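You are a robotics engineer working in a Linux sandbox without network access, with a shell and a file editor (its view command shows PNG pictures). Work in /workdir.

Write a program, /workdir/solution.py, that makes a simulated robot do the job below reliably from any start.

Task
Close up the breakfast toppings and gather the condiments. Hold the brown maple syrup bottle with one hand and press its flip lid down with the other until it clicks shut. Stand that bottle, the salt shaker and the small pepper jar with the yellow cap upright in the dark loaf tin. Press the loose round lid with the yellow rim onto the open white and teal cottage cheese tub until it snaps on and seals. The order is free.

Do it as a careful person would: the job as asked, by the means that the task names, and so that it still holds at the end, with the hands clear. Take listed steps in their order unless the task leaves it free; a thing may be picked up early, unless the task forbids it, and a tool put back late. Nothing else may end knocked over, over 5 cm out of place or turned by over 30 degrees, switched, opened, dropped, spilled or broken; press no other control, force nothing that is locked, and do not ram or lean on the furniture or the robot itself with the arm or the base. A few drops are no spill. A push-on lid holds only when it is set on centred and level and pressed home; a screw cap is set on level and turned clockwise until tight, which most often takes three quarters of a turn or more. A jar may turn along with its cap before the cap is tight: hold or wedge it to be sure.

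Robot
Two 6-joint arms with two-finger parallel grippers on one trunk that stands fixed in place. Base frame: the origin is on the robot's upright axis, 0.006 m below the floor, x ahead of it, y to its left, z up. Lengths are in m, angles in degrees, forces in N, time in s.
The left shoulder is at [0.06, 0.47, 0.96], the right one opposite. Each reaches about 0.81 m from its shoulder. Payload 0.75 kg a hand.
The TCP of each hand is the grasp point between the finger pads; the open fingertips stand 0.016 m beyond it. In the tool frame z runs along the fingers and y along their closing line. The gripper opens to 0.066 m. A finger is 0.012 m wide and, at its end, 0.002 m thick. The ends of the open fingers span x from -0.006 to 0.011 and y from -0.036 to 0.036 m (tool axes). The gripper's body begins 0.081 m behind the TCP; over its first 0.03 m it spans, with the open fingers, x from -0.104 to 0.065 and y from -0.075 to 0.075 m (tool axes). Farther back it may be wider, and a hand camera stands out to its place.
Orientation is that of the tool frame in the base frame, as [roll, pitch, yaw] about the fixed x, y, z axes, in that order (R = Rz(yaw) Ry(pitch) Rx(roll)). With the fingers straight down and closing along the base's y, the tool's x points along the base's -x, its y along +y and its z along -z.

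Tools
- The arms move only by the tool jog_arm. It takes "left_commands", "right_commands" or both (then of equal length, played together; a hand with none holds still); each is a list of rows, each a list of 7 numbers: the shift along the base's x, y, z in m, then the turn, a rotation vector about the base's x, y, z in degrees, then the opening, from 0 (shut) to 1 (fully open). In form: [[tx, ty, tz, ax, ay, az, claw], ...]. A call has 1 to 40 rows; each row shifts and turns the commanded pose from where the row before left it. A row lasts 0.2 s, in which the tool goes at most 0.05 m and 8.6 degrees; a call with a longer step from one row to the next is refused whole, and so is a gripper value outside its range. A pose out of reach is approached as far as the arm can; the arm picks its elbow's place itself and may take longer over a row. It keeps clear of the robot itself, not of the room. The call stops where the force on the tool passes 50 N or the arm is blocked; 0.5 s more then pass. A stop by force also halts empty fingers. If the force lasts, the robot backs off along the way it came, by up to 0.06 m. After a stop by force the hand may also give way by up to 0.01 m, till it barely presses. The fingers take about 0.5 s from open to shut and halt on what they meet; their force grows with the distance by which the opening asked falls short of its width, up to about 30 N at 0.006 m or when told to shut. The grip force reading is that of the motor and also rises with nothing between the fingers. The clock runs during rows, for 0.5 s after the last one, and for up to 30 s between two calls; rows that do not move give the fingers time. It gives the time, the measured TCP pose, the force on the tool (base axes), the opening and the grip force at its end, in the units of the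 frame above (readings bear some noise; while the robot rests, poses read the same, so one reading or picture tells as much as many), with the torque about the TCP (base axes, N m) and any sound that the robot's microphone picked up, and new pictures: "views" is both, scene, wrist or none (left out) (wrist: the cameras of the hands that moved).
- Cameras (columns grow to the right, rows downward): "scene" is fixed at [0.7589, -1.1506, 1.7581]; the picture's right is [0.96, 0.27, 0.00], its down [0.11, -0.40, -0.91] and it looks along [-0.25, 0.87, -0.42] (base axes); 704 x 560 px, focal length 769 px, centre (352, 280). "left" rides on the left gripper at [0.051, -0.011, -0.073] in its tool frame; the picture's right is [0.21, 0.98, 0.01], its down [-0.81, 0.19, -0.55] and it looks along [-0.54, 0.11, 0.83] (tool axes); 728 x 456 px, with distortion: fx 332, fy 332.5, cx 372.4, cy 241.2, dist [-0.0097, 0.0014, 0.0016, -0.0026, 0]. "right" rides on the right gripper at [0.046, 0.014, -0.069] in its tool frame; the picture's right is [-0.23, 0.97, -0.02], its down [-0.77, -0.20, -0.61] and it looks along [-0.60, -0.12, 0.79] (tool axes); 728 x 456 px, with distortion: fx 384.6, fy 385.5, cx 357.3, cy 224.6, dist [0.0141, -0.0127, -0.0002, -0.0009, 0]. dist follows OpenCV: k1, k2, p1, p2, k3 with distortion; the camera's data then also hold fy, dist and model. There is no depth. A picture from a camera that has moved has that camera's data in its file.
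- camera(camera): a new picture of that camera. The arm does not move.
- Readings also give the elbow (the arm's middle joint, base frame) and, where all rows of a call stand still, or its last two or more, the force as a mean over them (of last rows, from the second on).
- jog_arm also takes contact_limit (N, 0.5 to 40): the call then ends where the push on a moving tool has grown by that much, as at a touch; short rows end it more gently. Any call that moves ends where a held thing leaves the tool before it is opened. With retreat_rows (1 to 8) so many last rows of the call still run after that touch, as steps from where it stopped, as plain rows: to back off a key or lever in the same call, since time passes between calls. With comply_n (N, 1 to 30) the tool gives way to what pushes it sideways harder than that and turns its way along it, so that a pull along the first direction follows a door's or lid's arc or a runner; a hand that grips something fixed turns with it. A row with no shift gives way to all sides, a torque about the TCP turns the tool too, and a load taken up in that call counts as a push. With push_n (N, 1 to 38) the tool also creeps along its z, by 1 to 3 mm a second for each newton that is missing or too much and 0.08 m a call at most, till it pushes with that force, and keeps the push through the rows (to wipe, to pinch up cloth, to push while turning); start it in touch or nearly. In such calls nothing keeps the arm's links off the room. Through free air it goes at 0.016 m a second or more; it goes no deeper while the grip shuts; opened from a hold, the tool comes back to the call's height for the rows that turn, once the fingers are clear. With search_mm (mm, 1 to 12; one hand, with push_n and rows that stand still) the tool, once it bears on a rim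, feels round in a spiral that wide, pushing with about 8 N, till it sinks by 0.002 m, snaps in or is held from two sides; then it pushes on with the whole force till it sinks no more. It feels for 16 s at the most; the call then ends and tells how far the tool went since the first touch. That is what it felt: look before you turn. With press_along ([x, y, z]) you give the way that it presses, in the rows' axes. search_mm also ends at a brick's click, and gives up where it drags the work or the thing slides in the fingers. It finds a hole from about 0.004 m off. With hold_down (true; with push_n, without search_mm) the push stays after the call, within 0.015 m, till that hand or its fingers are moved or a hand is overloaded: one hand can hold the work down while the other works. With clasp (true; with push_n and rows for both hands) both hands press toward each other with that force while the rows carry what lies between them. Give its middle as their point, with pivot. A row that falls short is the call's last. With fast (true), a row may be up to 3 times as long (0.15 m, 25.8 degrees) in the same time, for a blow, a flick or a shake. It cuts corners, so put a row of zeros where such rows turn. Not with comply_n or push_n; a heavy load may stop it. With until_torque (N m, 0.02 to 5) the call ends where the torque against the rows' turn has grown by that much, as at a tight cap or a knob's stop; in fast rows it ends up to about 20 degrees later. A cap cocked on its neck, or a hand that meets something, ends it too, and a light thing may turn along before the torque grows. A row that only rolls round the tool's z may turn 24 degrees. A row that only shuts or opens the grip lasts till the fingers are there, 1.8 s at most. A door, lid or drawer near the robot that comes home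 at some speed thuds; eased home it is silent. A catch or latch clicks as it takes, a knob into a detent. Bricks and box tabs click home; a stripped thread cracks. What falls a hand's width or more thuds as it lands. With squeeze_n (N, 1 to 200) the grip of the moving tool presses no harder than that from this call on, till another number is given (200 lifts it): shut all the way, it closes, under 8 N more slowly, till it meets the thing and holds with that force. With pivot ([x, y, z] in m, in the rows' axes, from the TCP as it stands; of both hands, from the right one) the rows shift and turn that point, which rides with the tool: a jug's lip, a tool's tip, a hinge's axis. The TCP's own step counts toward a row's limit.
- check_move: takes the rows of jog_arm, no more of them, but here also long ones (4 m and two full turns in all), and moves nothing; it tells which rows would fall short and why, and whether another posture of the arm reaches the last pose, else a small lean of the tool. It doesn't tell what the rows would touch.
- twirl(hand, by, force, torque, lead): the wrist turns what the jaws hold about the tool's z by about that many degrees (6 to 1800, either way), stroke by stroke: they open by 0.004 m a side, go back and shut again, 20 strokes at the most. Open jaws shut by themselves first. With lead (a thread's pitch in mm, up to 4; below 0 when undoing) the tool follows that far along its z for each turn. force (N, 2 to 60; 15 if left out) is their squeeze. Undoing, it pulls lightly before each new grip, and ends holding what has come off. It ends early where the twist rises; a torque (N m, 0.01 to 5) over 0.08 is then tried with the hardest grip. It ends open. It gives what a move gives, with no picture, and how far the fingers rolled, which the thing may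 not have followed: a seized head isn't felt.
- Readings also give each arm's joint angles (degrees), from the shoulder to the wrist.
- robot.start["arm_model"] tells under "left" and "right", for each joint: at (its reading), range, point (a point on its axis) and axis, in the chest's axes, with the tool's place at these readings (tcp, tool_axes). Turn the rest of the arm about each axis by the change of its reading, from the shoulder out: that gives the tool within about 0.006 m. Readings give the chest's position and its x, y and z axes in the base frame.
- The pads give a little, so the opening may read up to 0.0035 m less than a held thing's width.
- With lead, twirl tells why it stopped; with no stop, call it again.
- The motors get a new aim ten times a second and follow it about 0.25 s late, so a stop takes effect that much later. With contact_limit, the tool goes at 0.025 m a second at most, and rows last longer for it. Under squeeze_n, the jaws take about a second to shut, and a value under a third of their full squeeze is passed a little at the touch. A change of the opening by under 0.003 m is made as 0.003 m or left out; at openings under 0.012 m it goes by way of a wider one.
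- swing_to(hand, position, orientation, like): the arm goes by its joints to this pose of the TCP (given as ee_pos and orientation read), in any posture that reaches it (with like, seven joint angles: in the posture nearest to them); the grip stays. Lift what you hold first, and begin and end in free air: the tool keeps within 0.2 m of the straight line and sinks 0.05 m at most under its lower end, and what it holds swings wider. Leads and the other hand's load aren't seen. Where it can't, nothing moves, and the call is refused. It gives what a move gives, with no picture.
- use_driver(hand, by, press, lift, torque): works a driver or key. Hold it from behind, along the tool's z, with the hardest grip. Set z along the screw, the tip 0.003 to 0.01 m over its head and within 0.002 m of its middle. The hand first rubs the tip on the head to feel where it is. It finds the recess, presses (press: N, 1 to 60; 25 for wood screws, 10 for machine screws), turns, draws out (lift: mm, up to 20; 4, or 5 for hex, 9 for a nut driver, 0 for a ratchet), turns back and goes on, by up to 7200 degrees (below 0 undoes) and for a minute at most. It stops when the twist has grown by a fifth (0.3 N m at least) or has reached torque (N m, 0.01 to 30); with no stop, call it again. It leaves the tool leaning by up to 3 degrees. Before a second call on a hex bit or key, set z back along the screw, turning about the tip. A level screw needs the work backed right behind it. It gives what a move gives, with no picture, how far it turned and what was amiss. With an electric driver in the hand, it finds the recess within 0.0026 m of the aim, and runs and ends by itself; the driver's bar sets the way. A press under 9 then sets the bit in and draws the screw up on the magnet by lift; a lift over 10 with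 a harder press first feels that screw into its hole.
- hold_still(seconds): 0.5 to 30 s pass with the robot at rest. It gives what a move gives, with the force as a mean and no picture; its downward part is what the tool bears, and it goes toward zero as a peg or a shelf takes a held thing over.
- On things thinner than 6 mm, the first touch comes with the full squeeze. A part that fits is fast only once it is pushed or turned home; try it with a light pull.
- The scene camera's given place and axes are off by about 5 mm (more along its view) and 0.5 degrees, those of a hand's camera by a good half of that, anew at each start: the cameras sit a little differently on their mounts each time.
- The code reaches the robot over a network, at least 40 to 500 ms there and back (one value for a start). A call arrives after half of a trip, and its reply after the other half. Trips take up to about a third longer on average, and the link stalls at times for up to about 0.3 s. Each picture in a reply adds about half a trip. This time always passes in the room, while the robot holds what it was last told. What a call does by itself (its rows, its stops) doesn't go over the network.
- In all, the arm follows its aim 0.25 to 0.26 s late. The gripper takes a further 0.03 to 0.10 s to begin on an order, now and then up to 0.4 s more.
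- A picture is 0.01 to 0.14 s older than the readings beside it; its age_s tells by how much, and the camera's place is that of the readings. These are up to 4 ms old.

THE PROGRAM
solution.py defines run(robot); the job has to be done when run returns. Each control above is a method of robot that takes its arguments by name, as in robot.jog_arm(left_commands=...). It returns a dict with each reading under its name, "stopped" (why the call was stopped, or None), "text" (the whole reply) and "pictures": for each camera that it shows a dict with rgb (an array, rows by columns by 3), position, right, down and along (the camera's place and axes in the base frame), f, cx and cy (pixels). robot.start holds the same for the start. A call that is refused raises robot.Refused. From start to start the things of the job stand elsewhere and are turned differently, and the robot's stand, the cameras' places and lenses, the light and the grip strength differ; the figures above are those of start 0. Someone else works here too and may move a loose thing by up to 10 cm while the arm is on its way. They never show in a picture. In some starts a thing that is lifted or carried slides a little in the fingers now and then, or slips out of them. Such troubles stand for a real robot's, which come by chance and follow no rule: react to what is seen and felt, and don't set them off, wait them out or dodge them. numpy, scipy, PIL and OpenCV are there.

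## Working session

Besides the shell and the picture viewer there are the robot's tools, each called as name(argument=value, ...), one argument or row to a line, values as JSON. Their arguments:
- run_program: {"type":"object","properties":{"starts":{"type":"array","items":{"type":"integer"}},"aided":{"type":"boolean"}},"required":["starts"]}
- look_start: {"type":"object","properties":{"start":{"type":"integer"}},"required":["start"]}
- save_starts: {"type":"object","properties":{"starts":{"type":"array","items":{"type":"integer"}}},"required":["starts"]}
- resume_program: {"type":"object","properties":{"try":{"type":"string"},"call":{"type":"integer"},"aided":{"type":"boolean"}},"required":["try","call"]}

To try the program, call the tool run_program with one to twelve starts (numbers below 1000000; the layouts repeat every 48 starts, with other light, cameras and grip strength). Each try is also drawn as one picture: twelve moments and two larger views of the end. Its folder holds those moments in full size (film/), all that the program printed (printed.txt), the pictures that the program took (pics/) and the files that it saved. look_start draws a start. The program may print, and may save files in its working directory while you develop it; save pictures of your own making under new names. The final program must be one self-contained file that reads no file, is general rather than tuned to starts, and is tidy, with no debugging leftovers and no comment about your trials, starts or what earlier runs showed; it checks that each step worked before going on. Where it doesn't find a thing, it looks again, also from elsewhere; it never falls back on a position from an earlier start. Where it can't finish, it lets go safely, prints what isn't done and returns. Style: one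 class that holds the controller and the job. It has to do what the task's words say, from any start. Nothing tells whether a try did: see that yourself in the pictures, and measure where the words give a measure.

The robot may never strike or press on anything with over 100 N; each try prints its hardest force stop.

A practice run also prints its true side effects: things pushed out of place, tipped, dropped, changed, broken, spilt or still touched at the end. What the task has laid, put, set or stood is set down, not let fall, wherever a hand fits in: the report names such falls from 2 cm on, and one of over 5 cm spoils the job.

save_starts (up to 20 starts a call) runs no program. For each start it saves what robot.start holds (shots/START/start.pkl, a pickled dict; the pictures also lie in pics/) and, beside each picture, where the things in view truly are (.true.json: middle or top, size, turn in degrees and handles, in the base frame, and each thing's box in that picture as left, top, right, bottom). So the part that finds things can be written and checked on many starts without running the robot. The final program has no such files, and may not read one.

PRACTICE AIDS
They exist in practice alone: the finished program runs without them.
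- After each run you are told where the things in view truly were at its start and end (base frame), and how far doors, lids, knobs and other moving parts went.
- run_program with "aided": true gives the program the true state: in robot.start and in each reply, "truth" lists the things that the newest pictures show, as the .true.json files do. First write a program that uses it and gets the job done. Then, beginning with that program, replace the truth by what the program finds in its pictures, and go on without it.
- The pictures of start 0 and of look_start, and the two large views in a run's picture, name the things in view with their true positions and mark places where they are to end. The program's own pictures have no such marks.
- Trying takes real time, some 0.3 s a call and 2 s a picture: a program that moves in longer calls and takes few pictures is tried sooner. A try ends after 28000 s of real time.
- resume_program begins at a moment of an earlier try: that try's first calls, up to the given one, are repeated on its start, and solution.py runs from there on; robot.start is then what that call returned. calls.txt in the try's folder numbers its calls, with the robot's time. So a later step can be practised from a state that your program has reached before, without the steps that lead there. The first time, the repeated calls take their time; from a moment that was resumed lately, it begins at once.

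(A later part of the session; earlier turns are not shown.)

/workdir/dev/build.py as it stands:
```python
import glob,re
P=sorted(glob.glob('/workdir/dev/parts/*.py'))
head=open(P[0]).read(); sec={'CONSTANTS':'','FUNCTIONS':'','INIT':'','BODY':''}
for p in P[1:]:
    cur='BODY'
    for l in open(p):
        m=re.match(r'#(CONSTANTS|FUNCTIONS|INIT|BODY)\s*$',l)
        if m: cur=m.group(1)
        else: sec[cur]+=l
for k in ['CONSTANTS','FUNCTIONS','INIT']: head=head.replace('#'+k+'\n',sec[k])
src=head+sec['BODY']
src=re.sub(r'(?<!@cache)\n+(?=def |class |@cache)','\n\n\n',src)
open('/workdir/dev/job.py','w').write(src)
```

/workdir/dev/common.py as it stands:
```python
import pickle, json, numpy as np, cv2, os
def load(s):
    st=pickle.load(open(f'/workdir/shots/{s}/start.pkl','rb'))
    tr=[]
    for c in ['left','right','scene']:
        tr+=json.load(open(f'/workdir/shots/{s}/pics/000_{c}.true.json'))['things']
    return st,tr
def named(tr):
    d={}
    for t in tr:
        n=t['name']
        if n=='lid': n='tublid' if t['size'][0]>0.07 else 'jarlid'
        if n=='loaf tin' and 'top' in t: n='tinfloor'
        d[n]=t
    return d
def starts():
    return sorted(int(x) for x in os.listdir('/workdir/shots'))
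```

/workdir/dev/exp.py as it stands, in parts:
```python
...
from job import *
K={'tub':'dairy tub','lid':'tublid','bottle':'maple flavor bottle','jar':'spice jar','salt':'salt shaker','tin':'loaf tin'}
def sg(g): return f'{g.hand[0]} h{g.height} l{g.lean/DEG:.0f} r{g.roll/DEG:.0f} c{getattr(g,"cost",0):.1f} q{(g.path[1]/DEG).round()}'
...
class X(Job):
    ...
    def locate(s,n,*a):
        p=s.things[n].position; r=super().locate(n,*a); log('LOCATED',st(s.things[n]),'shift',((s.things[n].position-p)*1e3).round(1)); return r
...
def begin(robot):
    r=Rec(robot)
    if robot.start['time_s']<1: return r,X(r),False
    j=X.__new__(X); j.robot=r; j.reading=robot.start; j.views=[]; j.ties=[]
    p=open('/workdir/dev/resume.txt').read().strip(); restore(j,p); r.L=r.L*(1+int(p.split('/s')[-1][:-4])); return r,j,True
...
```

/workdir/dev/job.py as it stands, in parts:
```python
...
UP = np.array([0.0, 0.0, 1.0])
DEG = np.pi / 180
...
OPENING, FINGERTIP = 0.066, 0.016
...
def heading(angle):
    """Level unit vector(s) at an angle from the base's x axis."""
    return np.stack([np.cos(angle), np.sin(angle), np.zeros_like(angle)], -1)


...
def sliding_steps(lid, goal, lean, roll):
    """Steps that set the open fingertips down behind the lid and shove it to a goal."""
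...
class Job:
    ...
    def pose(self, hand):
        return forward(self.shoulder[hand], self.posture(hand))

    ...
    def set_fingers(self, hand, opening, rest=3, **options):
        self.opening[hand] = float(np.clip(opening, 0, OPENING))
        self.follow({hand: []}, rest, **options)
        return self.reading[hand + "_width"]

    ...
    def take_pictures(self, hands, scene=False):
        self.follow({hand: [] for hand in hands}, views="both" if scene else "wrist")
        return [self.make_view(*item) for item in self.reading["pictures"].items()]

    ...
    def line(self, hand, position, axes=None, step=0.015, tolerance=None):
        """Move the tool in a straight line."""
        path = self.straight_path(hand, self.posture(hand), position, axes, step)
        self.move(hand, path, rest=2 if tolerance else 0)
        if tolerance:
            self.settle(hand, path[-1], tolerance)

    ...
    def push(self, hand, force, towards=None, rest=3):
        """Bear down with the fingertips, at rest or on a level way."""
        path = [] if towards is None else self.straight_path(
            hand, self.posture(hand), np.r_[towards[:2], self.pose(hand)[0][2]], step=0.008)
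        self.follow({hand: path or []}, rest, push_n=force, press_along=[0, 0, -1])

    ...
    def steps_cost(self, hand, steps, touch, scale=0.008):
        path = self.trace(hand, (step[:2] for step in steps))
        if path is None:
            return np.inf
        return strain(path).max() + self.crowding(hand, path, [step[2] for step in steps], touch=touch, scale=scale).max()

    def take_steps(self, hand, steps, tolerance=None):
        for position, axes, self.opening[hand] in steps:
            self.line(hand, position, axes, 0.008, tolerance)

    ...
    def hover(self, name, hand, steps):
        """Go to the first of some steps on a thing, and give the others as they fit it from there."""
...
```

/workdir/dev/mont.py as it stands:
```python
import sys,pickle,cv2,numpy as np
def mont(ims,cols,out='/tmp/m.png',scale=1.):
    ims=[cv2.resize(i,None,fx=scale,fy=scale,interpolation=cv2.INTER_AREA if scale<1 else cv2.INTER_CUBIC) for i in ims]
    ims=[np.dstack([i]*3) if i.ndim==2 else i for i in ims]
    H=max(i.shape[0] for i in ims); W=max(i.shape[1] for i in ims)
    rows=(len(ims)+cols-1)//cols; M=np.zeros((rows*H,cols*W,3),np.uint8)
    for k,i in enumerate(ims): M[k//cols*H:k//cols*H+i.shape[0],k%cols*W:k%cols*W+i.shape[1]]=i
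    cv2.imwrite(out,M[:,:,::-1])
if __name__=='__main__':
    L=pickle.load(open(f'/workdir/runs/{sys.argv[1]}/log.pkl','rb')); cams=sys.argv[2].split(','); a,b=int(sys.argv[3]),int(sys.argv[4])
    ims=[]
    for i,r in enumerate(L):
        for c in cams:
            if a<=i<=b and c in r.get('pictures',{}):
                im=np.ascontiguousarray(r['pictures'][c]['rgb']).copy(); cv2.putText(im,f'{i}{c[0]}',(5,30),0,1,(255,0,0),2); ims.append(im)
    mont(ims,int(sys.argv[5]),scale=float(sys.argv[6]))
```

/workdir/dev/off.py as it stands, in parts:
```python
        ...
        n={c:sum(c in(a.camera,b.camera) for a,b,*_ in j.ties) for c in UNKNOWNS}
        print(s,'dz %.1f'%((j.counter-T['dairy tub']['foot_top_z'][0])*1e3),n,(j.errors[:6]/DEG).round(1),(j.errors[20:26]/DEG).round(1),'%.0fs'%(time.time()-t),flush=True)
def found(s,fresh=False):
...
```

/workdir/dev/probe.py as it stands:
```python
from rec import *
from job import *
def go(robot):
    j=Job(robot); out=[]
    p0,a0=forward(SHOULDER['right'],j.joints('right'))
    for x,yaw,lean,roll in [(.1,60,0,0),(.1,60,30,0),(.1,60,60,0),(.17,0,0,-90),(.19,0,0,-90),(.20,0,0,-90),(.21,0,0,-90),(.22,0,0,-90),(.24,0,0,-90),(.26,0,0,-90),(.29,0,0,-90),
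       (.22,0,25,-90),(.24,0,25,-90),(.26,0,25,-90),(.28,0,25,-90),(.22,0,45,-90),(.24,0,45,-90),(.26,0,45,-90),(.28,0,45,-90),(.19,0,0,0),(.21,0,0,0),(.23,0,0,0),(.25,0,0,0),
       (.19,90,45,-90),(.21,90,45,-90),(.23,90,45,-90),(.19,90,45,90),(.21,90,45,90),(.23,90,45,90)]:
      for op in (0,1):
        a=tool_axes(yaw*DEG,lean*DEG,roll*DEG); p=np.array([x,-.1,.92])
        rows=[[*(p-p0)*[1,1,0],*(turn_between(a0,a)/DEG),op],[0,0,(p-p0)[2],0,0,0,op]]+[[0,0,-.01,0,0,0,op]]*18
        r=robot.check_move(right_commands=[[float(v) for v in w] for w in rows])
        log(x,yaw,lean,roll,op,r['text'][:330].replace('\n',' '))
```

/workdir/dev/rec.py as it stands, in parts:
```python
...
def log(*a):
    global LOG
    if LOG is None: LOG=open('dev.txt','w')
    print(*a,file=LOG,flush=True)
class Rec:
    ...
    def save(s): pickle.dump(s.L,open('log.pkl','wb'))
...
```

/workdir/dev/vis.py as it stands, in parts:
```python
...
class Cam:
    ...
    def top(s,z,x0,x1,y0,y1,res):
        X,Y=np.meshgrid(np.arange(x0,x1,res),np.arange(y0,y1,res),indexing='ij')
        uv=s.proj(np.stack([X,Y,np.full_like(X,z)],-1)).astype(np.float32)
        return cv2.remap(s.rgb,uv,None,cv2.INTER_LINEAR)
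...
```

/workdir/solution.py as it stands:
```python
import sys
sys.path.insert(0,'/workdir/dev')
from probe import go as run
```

```bash
cd /workdir/dev; export OMP_NUM_THREADS=1 OPENBLAS_NUM_THREADS=1; cat > tight.py <<'EOF'
from vis import *
from common import load
from mont import mont
ims=[]
for s in range(48):
    st,tr=load(s); c=Cam(st['pictures']['scene']); T=named(tr)
    z=T['dairy tub']['foot_top_z'][0]
    if z>.815: continue
    t=np.array(T['dairy tub']['centre']); l=T.get('tublid',{})
    print(s,z,'tub',t[:2],[round(float(np.hypot(t[0]-.06,t[1]-y)),2) for y in(.47,-.47)],'lid',l.get('centre'),l.get('size'))
    im=np.ascontiguousarray(c.top(z,.1,.62,-.9,.6,.0035)[::-1,::-1])
    for x,col in((.18,(255,0,0)),(.25,(0,255,0))):
        im[int((.62-x)/.0035),::4]=col
    cv2.putText(im,f'{s} {z}',(5,20),0,.6,(255,0,255),2)
    ims.append(im)
mont(ims,3)
EOF
python tight.py
```

```text
12 0.805 tub [ 0.46  -0.202] [0.78, 0.48] lid [0.355, -0.245, 0.81] [0.093, 0.093, 0.009]
13 0.792 tub [ 0.42  -0.169] [0.73, 0.47] lid [0.305, -0.136, 0.796] [0.091, 0.091, 0.009]
14 0.794 tub [ 0.486 -0.112] [0.72, 0.56] lid [0.341, -0.1, 0.799] [0.09, 0.09, 0.009]
16 0.798 tub [ 0.578 -0.187] [0.84, 0.59] lid [0.419, -0.229, 0.802] [0.09, 0.09, 0.009]
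22 0.803 tub [ 0.422 -0.045] [0.63, 0.56] lid None None
23 0.798 tub [ 0.496 -0.241] [0.83, 0.49] lid [0.363, -0.306, 0.803] [0.092, 0.092, 0.009]
26 0.786 tub [ 0.42  -0.118] [0.69, 0.5] lid [0.307, -0.118, 0.791] [0.09, 0.09, 0.009]
27 0.8 tub [ 0.448 -0.136] [0.72, 0.51] lid [0.299, -0.261, 0.805] [0.091, 0.091, 0.009]
32 0.789 tub [ 0.442 -0.19 ] [0.76, 0.47] lid [0.333, -0.236, 0.794] [0.09, 0.09, 0.009]
35 0.815 tub [ 0.533 -0.172] [0.8, 0.56] lid [0.422, -0.215, 0.819] [0.092, 0.092, 0.009]
37 0.801 tub [ 0.557 -0.174] [0.81, 0.58] lid [0.318, -0.211, 0.805] [0.09, 0.09, 0.009]
40 0.799 tub [ 0.57  -0.324] [0.94, 0.53] lid [0.356, -0.424, 0.804] [0.091, 0.091, 0.009]
43 0.808 tub [ 0.506 -0.195] [0.8, 0.52] lid [0.384, -0.242, 0.812] [0.093, 0.093, 0.009]
45 0.804 tub [ 0.511 -0.158] [0.77, 0.55] lid [0.373, -0.209, 0.808] [0.092, 0.092, 0.009]
```

View /tmp/m.png

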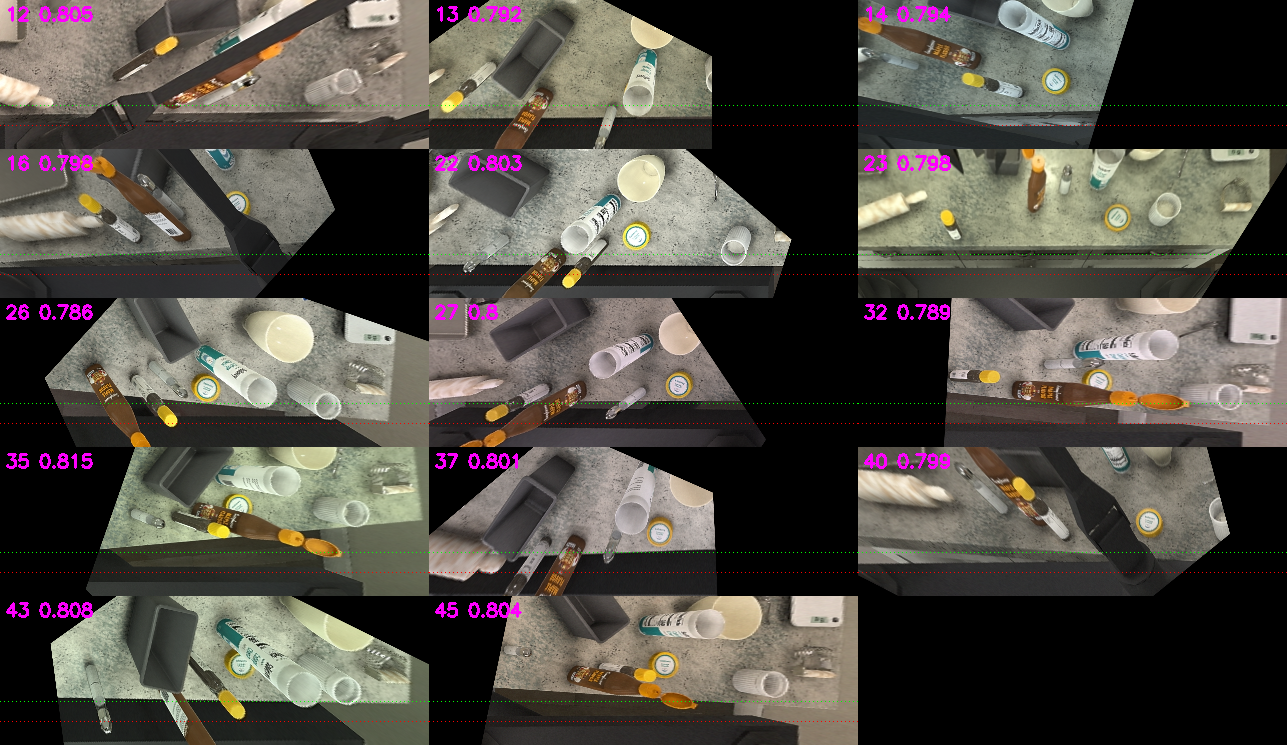

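```bash
cd /workdir/dev; ls ../runs/039_start13/*.pkl ../runs/039_start14/*.pkl; tail -5 ../runs/039_start13/dev.txt | cut -c1-200; grep "FOUND\|^counter" ../runs/039_start13/dev.txt | cut -c1-200
cat > t1.py <<'EOF'
from exp import *
def go(robot):
    r,j,_=begin(robot)
    try:
        for lean,roll,force in ((0,0,5),(0,np.pi,200),(-20,0,10)):
            lid=j.things['lid']; hand='right'
            goal=lid.position+0.012*heading(100*DEG)
            steps=sliding_steps(lid,goal,lean*DEG,roll); c=j.steps_cost(hand,steps,['counter','lid']); log('TRY',lean,roll,force,c)
            if c>20: continue
            steps=j.hover('lid',hand,steps)
            j.take_steps(hand,steps[:1],0.003); j.take_steps(hand,steps[1:2],0.0015); j.push(hand,1,rest=6)
            j.push(hand,1,steps[-1][0]); j.take_pictures([hand],True)
            log('WIDTH',j.set_fingers(hand,0,rest=8,squeeze_n=force)); j.take_pictures([hand],True)
            j.line(hand,j.pose(hand)[0]+0.018*UP,step=.004); j.take_pictures([hand],True)
            j.set_fingers(hand,OPENING,squeeze_n=200); j.line(hand,j.pose(hand)[0]+0.04*UP)
            j.locate('lid',hand)
    finally: r.save()
EOF
use(){ printf "import sys\nsys.path.insert(0,'/workdir/dev')\nfrom $1 import go as run\n" > /workdir/solution.py; }
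printf '%s\n' 'cd /workdir/dev && python build.py; printf "import sys\nsys.path.insert(0,'"'"'/workdir/dev'"'"')\nfrom $1 import go as run\n" > /workdir/solution.py; [ -n "$2" ] && echo /workdir/runs/$2/s$3.pkl > /workdir/dev/resume.txt' > use.sh; sh use.sh t1 039_start13 157; cat ../solution.py resume.txt
```

```text
../runs/039_start13/log.pkl
../runs/039_start13/s108.pkl
../runs/039_start13/s137.pkl
../runs/039_start13/s157.pkl
../runs/039_start13/s21.pkl
../runs/039_start13/s44.pkl
../runs/039_start13/s67.pkl
../runs/039_start13/s81.pkl
../runs/039_start13/s85.pkl
../runs/039_start14/log.pkl
../runs/039_start14/s113.pkl
../runs/039_start14/s135.pkl
../runs/039_start14/s21.pkl
../runs/039_start14/s43.pkl
../runs/039_start14/s67.pkl
../runs/039_start14/s89.pkl
STATE at call 157 cpu 87
STEP lay_lid []
PINCHPLAN 107.3 right [ 0.2365 -0.346   0.7922] [-14.5  25.  -90. ]
TROUBLE RuntimeError('there is no room to pinch the lid')
STATE at call 157 cpu 88
counter 0.7921645069345861 edge 0.21217866043026243 [1.     0.0087 0.    ] {'left': 40, 'right': 49}
FOUND tin [0.4878 0.1748 0.7922] yaw143 tilt0.0 fit0.71/0.71 s11.7 [0.8574 0.8574 0.854 ] [1. 1.] 0
FOUND bottle [0.2939 0.1859 0.7922] yaw65 tilt0.0 fit0.63/0.63 s10.4 [0.8682 0.8682 0.8611] [-0.  2.] 142
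FOUND tub [ 0.4186 -0.1689  0.7922] yaw0 tilt0.0 fit0.75/0.75 s12.6 [0.8612 0.8612 0.8652] [-1.  0.] 0
FOUND lid [ 0.3038 -0.1354  0.7922] yaw0 tilt0.0 fit0.77/0.77 s8.4 [0.8575 0.8575 0.8338] [-1.  1.] 0
FOUND jar [0.3938 0.3641 0.7922] yaw0 tilt0.0 fit0.64/0.64 s12.0 [0.8698 0.8698 0.8603] [1. 1.] 0
FOUND salt [ 0.2417 -0.0464  0.7922] yaw0 tilt0.0 fit0.46/0.46 s11.2 [0.9012 0.9012 0.8818] [-1.  2.] 0
import sys
sys.path.insert(0,'/workdir/dev')
from t1 import go as run
/workdir/runs/039_start13/s157.pkl
```

resume_program(
  try="039_start13",
  call=157,
  aided=true,
)

```text
start 13: the program ran to its end; ended at 401 s after 0 calls; force stops 0; side effects: none; picture: runs/042_start13/film.png
truly, at the start (base frame, m): maple flavor bottle middle [0.294, 0.184, 0.869], turned 65.0 degrees; maple flavor bottle flip lid middle [0.263, 0.198, 0.956], turned to 142.1 degrees (shut 0.0, open 150.0); loaf tin top [0.487, 0.174, 0.796], turned -37.0 degrees; spice jar middle [0.393, 0.363, 0.838], turned 119.0 degrees; salt shaker middle [0.243, -0.048, 0.834], turned -157.0 degrees; dairy tub middle [0.42, -0.169, 0.843], turned 94.0 degrees; lid middle [0.393, 0.363, 0.879], turned 119.0 degrees; lid middle [0.305, -0.136, 0.796], turned -59.0 degrees; loaf tin middle [0.487, 0.174, 0.824], turned -37.0 degrees; biscuit ring middle [0.635, 0.519, 0.828], turned -69.0 degrees; cereal bowl middle [0.583, -0.201, 0.821], turned -68.0 degrees; rolling pin middle [0.297, 0.669, 0.818], turned -59.0 degrees
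truly, at the end (base frame, m): maple flavor bottle middle [0.447, 0.204, 0.873], turned -156.0 degrees; maple flavor bottle flip lid middle [0.447, 0.204, 0.954], turned to -0.0 degrees (shut 0.0, open 150.0); loaf tin top [0.487, 0.174, 0.796], turned -37.0 degrees; spice jar middle [0.488, 0.17, 0.842], turned -154.0 degrees; salt shaker middle [0.536, 0.133, 0.837], turned -174.0 degrees; dairy tub middle [0.42, -0.169, 0.843], turned 94.0 degrees; lid middle [0.488, 0.17, 0.883], turned -154.0 degrees; loaf tin middle [0.487, 0.174, 0.824], turned -37.0 degrees; lid middle [0.305, -0.136, 0.796], turned -59.0 degrees; cereal bowl middle [0.583, -0.201, 0.821], turned -68.0 degrees; flour ramekin middle [0.394, -0.407, 0.813], turned -32.0 degrees
truly, parts that move: maple flavor bottle flip lid turns from 0 (shut) to 150 (open) degrees: 142.1 at the start, -0 to 142.9 on the way, -0 at the end
```

```bash
cd /workdir/dev; cat ../runs/042_start13/dev.txt; export OMP_NUM_THREADS=1; python - <<'EOF'
from st import *
j=load('039_start13',157); lid=j.things['lid']
for d in (60,80,100,120):
  print(d,[(lean,int(roll/DEG),round(j.steps_cost('right',sliding_steps(lid,lid.position+0.012*heading(d*DEG),lean*DEG,roll),['counter','lid']),1)) for lean in(-20,0,15) for roll in (0,np.pi)])
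EOF
```

```text
TRY 0 0 5 24.09130782415846
TRY 0 3.141592653589793 200 24.088247863406814
TRY -20 0 10 27.534268351717458
60 [(-20, 0, 5.9), (-20, 180, 5.2), (0, 0, inf), (0, 180, 3.4), (15, 0, inf), (15, 180, 8.6)]
80 [(-20, 0, 2.9), (-20, 180, 4.7), (0, 0, 6.3), (0, 180, 6.3), (15, 0, 6.6), (15, 180, 6.4)]
100 [(-20, 0, 27.5), (-20, 180, 21.9), (0, 0, 24.1), (0, 180, 24.1), (15, 0, 18.7), (15, 180, 12.7)]
120 [(-20, 0, 136.0), (-20, 180, 78.2), (0, 0, 32.8), (0, 180, 25.9), (15, 0, 16.4), (15, 180, 3.5)]
```

```bash
cd /workdir/dev; sed -i 's/heading(100\*DEG)/heading(75*DEG)/' t1.py; sh use.sh t1 039_start13 157; cat resume.txt
```

```text
/workdir/runs/039_start13/s157.pkl
```

resume_program(
  try="039_start13",
  call=157,
  aided=true,
)

```text
start 13: the program ran to its end; ended at 522 s after 57 calls; force stops 0; side effects: none; picture: runs/043_start13/film.png
truly, at the start (base frame, m): maple flavor bottle middle [0.294, 0.184, 0.869], turned 65.0 degrees; maple flavor bottle flip lid middle [0.263, 0.198, 0.956], turned to 142.1 degrees (shut 0.0, open 150.0); loaf tin top [0.487, 0.174, 0.796], turned -37.0 degrees; spice jar middle [0.393, 0.363, 0.838], turned 119.0 degrees; salt shaker middle [0.243, -0.048, 0.834], turned -157.0 degrees; dairy tub middle [0.42, -0.169, 0.843], turned 94.0 degrees; lid middle [0.393, 0.363, 0.879], turned 119.0 degrees; lid middle [0.305, -0.136, 0.796], turned -59.0 degrees; loaf tin middle [0.487, 0.174, 0.824], turned -37.0 degrees; biscuit ring middle [0.635, 0.519, 0.828], turned -69.0 degrees; cereal bowl middle [0.583, -0.201, 0.821], turned -68.0 degrees; rolling pin middle [0.297, 0.669, 0.818], turned -59.0 degrees
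truly, at the end (base frame, m): maple flavor bottle middle [0.447, 0.204, 0.873], turned -156.0 degrees; maple flavor bottle flip lid middle [0.447, 0.204, 0.954], turned to -0.0 degrees (shut 0.0, open 150.0); loaf tin top [0.487, 0.174, 0.796], turned -37.0 degrees; spice jar middle [0.488, 0.17, 0.842], turned -154.0 degrees; salt shaker middle [0.536, 0.133, 0.837], turned -174.0 degrees; dairy tub middle [0.422, -0.169, 0.843], turned 92.0 degrees; lid middle [0.33, -0.052, 0.796], turned -74.0 degrees; flour ramekin middle [0.394, -0.407, 0.813], turned -32.0 degrees; cereal bowl middle [0.583, -0.201, 0.821], turned -68.0 degrees; lid middle [0.488, 0.17, 0.883], turned -154.0 degrees; loaf tin middle [0.487, 0.174, 0.824], turned -37.0 degrees
truly, parts that move: maple flavor bottle flip lid turns from 0 (shut) to 150 (open) degrees: 142.1 at the start, -0 to 142.1 on the way, -0 at the end
```

```bash
cd /workdir/dev; grep -v "locate\|hover\|confirm" ../runs/043_start13/dev.txt | cut -c1-170
```

```text
TRY 0 0 5 4.827171893432996
CONFIRM lid [ 0.3038 -0.1353  0.7922] yaw0 tilt0.0 fit0.77/0.77 s8.4 shift [-0.1  0.1  0. ]
  #161 414.5 go/take_steps/line r8 [0.2918, -0.1736, 0.8292] F[1.4, 3.4, 6.6] w0.066 0.1  
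  #162 415.8 take_steps/line/settle r3 [0.2909, -0.1763, 0.829] F[1.3, 4.1, 3.3] w0.066 0.1  
  #163 417.4 go/take_steps/line r5 [0.2893, -0.1779, 0.8108] F[2.2, 3.1, 6.4] w0.066 0.2  
  #164 419.3 _run_code/go/push r6 [0.2894, -0.1779, 0.8087] F[2.2, 5.9, 11.1] w0.0658 0.0  
  #165 421.3 _run_code/go/push r7 [0.2982, -0.1569, 0.8091] F[-8.8, -14.3, 3.0] w0.066 0.1  
      TRUE tublid [0.311, -0.125, 0.796] by [ 6. 11.  0.] tilt 0 yaw -64.0 
  #166 422.2 _run_code/go/take_pictures r1 [0.2982, -0.1569, 0.8091] F[-8.2, -13.5, 2.1] w0.066 0.1  
  #167 428.6 _run_code/go/set_fingers r8 [0.2971, -0.1553, 0.8092] F[-3.7, -5.6, 3.1] w0.0 19.7  
      TRUE tublid [0.313, -0.109, 0.796] by [ 2. 16.  0.] tilt 0 yaw -63.0 
WIDTH 0.0
  #168 429.5 _run_code/go/take_pictures r1 [0.2971, -0.1553, 0.8092] F[-3.2, -6.0, 3.4] w0.0 19.8  
  #169 431.3 _run_code/go/line r5 [0.2963, -0.1573, 0.8231] F[-1.2, -2.5, -11.0] w0.0 19.6  
  #170 432.2 _run_code/go/take_pictures r1 [0.2963, -0.1573, 0.8232] F[1.4, -3.1, -10.7] w0.0 19.1  
  #171 434.0 _run_code/go/set_fingers r3 [0.2967, -0.1569, 0.8243] F[4.6, 4.9, -6.5] w0.0655 0.0  
  #172 435.3 _run_code/go/line r3 [0.2961, -0.1594, 0.8628] F[-1.0, -2.0, -10.1] w0.0655 0.1  
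LOCATED lid [ 0.3124 -0.1082  0.7922] yaw0 tilt0.0 fit0.75/0.77 s2.4 shift [ 8.6 27.2  0. ]
TRY 0 3.141592653589793 200 6.721037574806748
CONFIRM lid [ 0.3126 -0.1078  0.7922] yaw0 tilt0.0 fit0.75/0.77 s2.4 shift [0.2 0.3 0. ]
  #179 453.6 go/take_steps/line r9 [0.3013, -0.1442, 0.8298] F[3.7, 3.1, 6.1] w0.0655 0.0  
  #180 455.3 go/take_steps/line r5 [0.2993, -0.1451, 0.8096] F[-2.2, -1.1, 3.9] w0.0655 0.1  
  #181 456.6 take_steps/line/settle r3 [0.2999, -0.1464, 0.8097] F[-8.6, -12.7, 1.0] w0.0655 0.0  
  #182 458.4 _run_code/go/push r6 [0.3003, -0.146, 0.8089] F[-6.8, -9.3, 4.0] w0.0655 0.0  
  #183 460.2 _run_code/go/push r6 [0.3071, -0.1261, 0.8089] F[-9.2, -15.5, 3.5] w0.0655 0.2  
      TRUE dairy tub [0.422, -0.169, 0.843] by [2. 0. 0.] tilt 0 yaw 92.0 
      TRUE tublid [0.318, -0.101, 0.796] by [5. 8. 0.] tilt 0 yaw -64.0 
  #184 461.1 _run_code/go/take_pictures r1 [0.3071, -0.1261, 0.8089] F[-8.5, -15.3, 3.3] w0.0655 0.2  
  #185 464.0 _run_code/go/set_fingers r8 [0.3063, -0.1249, 0.8089] F[-6.1, -10.7, 4.3] w0.0 20.1  
      TRUE tublid [0.32, -0.076, 0.796] by [ 2. 25.  0.] tilt 0 yaw -71.0 
WIDTH 0.0
  #186 464.8 _run_code/go/take_pictures r1 [0.3063, -0.1249, 0.8089] F[-5.0, -10.1, 3.9] w0.0 19.7  
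  #187 466.6 _run_code/go/line r5 [0.3054, -0.1255, 0.8224] F[-1.7, -2.9, -9.9] w0.0 19.3  
  #188 467.5 _run_code/go/take_pictures r1 [0.3054, -0.1255, 0.8224] F[-1.8, -3.7, -9.9] w0.0 18.6  
  #189 469.4 _run_code/go/set_fingers r3 [0.3059, -0.1256, 0.8228] F[-0.9, -2.6, -9.0] w0.066 0.1  
  #190 470.6 _run_code/go/line r3 [0.3056, -0.1278, 0.8612] F[-0.8, -1.8, -10.3] w0.066 0.0  
LOCATED lid [ 0.3192 -0.0751  0.7922] yaw0 tilt0.0 fit0.76/0.77 s2.7 shift [ 6.6 32.7  0. ]
TRY -20 0 10 6.784715426581378
CONFIRM lid [ 0.3194 -0.0753  0.7922] yaw0 tilt0.0 fit0.76/0.77 s2.7 shift [ 0.2 -0.2  0. ]
  #197 489.0 go/take_steps/line r8 [0.2996, -0.1205, 0.83] F[1.6, 3.0, 7.4] w0.066 0.1  
  #198 490.3 take_steps/line/settle r3 [0.302, -0.1255, 0.8278] F[1.3, -0.8, 4.4] w0.066 0.0  
  #199 491.5 take_steps/line/settle r3 [0.2994, -0.1238, 0.8278] F[3.2, 3.1, 3.2] w0.066 0.1  
  #200 493.2 go/take_steps/line r5 [0.296, -0.1208, 0.8099] F[1.7, 4.1, 7.4] w0.066 0.0  
  #201 494.4 take_steps/line/settle r3 [0.299, -0.124, 0.8094] F[0.5, 3.0, 5.7] w0.066 0.0  
  #202 496.3 _run_code/go/push r6 [0.2991, -0.124, 0.8084] F[-0.2, 0.9, 9.9] w0.066 0.1  
  #203 498.4 _run_code/go/push r7 [0.3072, -0.1026, 0.8087] F[-9.2, -13.1, 3.4] w0.066 0.1  
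      TRUE tublid [0.325, -0.068, 0.796] by [5. 8. 0.] tilt 0 yaw -74.0 
  #204 499.2 _run_code/go/take_pictures r1 [0.3072, -0.1026, 0.8087] F[-8.9, -13.5, 2.3] w0.066 0.0  
  #205 504.6 _run_code/go/set_fingers r8 [0.3064, -0.1009, 0.809] F[-2.8, -3.5, 4.8] w0.0 0.0  
      TRUE tublid [0.33, -0.052, 0.796] by [ 5. 16.  0.] tilt 0 yaw -74.0 
WIDTH 0.0
  #206 505.5 _run_code/go/take_pictures r1 [0.3064, -0.1009, 0.809] F[-3.0, -3.7, 5.3] w0.0 0.1  
  #207 507.3 _run_code/go/line r5 [0.3053, -0.1034, 0.8223] F[-2.0, -2.2, -11.1] w0.0 0.1  
  #208 508.2 _run_code/go/take_pictures r1 [0.3053, -0.1034, 0.8223] F[-1.9, -1.3, -10.8] w0.0 0.1  
  #209 510.1 _run_code/go/set_fingers r3 [0.3059, -0.1032, 0.8239] F[1.2, 2.1, -8.1] w0.0655 0.2  
  #210 511.3 _run_code/go/line r3 [0.3052, -0.1054, 0.8626] F[-1.8, -1.7, -10.8] w0.0655 0.1  
LOCATED lid [ 0.329  -0.0515  0.7922] yaw0 tilt0.0 fit0.77/0.77 s3.0 shift [ 9.6 23.8  0. ]
```

```bash
cd /workdir/dev; cp -r parts parts_bak2; cat ed.py; python - <<'EOF'
from ed import *
f='80_lid.py' if 'parts' in open('ed.py').read() else 'parts/80_lid.py'
print(f)
EOF
```

```text
def sub(f,pairs):
    f='/workdir/dev/parts/'+f
    s=open(f).read()
    for a,b in pairs:
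        assert a in s,(f,a); s=s.replace(a,b)
    open(f,'w').write(s)

def between(f,a,b,new):
    p='/workdir/dev/parts/'+f; s=open(p).read(); i=s.index(a); k=s.index(b,i+1) if b else len(s)
    open(p,'w').write(s[:i]+new+s[k:])
80_lid.py
```

```bash
cd /workdir/dev; grep -h PINCHPLAN ../runs/03[5-9]*/dev.txt | cut -c1-90 | awk '!s[$2 $3]++' | head -30; grep PINCHPLAN ../runs/039_start32/dev.txt
```

```text
PINCHPLAN 2.5 left [0.2779 0.2598 0.9074] [ 1.65 45.   90.  ]
PINCHPLAN 0.3 left [0.2762 0.2606 0.9074] [ 1.65 45.   90.  ]
PINCHPLAN 2.9 right [ 0.2878 -0.2691  0.8876] [ -0.95  45.   -90.  ]
PINCHPLAN 0.4 right [ 0.2811 -0.2707  0.8876] [ -0.95  45.   -90.  ]
PINCHPLAN 2.6 right [ 0.3395 -0.1788  0.9086] [ -2.45  45.   -90.  ]
PINCHPLAN 0.1 right [ 0.3345 -0.1813  0.9086] [ -2.45  45.   -90.  ]
PINCHPLAN 2.2 left [0.3031 0.2025 0.9082] [ 4.3 45.  90. ]
PINCHPLAN 0.1 left [0.3005 0.2032 0.9082] [ 4.3 45.  90. ]
PINCHPLAN 0.7 right [ 0.3551 -0.2603  0.9173] [  6.45  45.   -90.  ]
PINCHPLAN 5.8 right [ 0.2556 -0.1568  0.8317] [ -2.25  38.   -90.  ]
PINCHPLAN 3.8 right [ 0.2541 -0.1584  0.8317] [ -2.25  38.   -90.  ]
PINCHPLAN 2.5 right [ 0.265  -0.2166  0.8999] [  0.9  45.  -90. ]
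PINCHPLAN 0.2 right [ 0.2632 -0.2168  0.8999] [  0.9  45.  -90. ]
PINCHPLAN 2.4 left [0.2988 0.2602 0.9082] [ 4.3 45.  90. ]
PINCHPLAN 0.2 left [0.2979 0.2606 0.9082] [ 4.3 45.  90. ]
PINCHPLAN 107.3 right [ 0.2365 -0.346   0.7922] [-14.5  25.  -90. ]
PINCHPLAN 40.4 right [ 0.2583 -0.3104  0.7937] [-13.65  25.   -90.  ]
PINCHPLAN 11.5 right [ 0.2733 -0.1126  0.7865] [-20.5  25.  -90. ]
PINCHPLAN 10.2 right [ 0.2712 -0.1128  0.7865] [-20.5  25.  -90. ]
PINCHPLAN 9.9 right [ 0.2715 -0.1128  0.7865] [-20.5  25.  -90. ]
PINCHPLAN 10.1 right [ 0.2713 -0.1129  0.7865] [-20.5  25.  -90. ]
PINCHPLAN 14.3 right [ 0.2798 -0.0209  0.7894] [ -5.95  25.   -90.  ]
PINCHPLAN 6.6 right [ 0.2792 -0.0199  0.7894] [ -5.95  25.   -90.  ]
PINCHPLAN 14.3 right [ 0.2798 -0.0209  0.7894] [ -5.95  25.   -90.  ]
PINCHPLAN 6.6 right [ 0.2792 -0.0199  0.7894] [ -5.95  25.   -90.  ]
```

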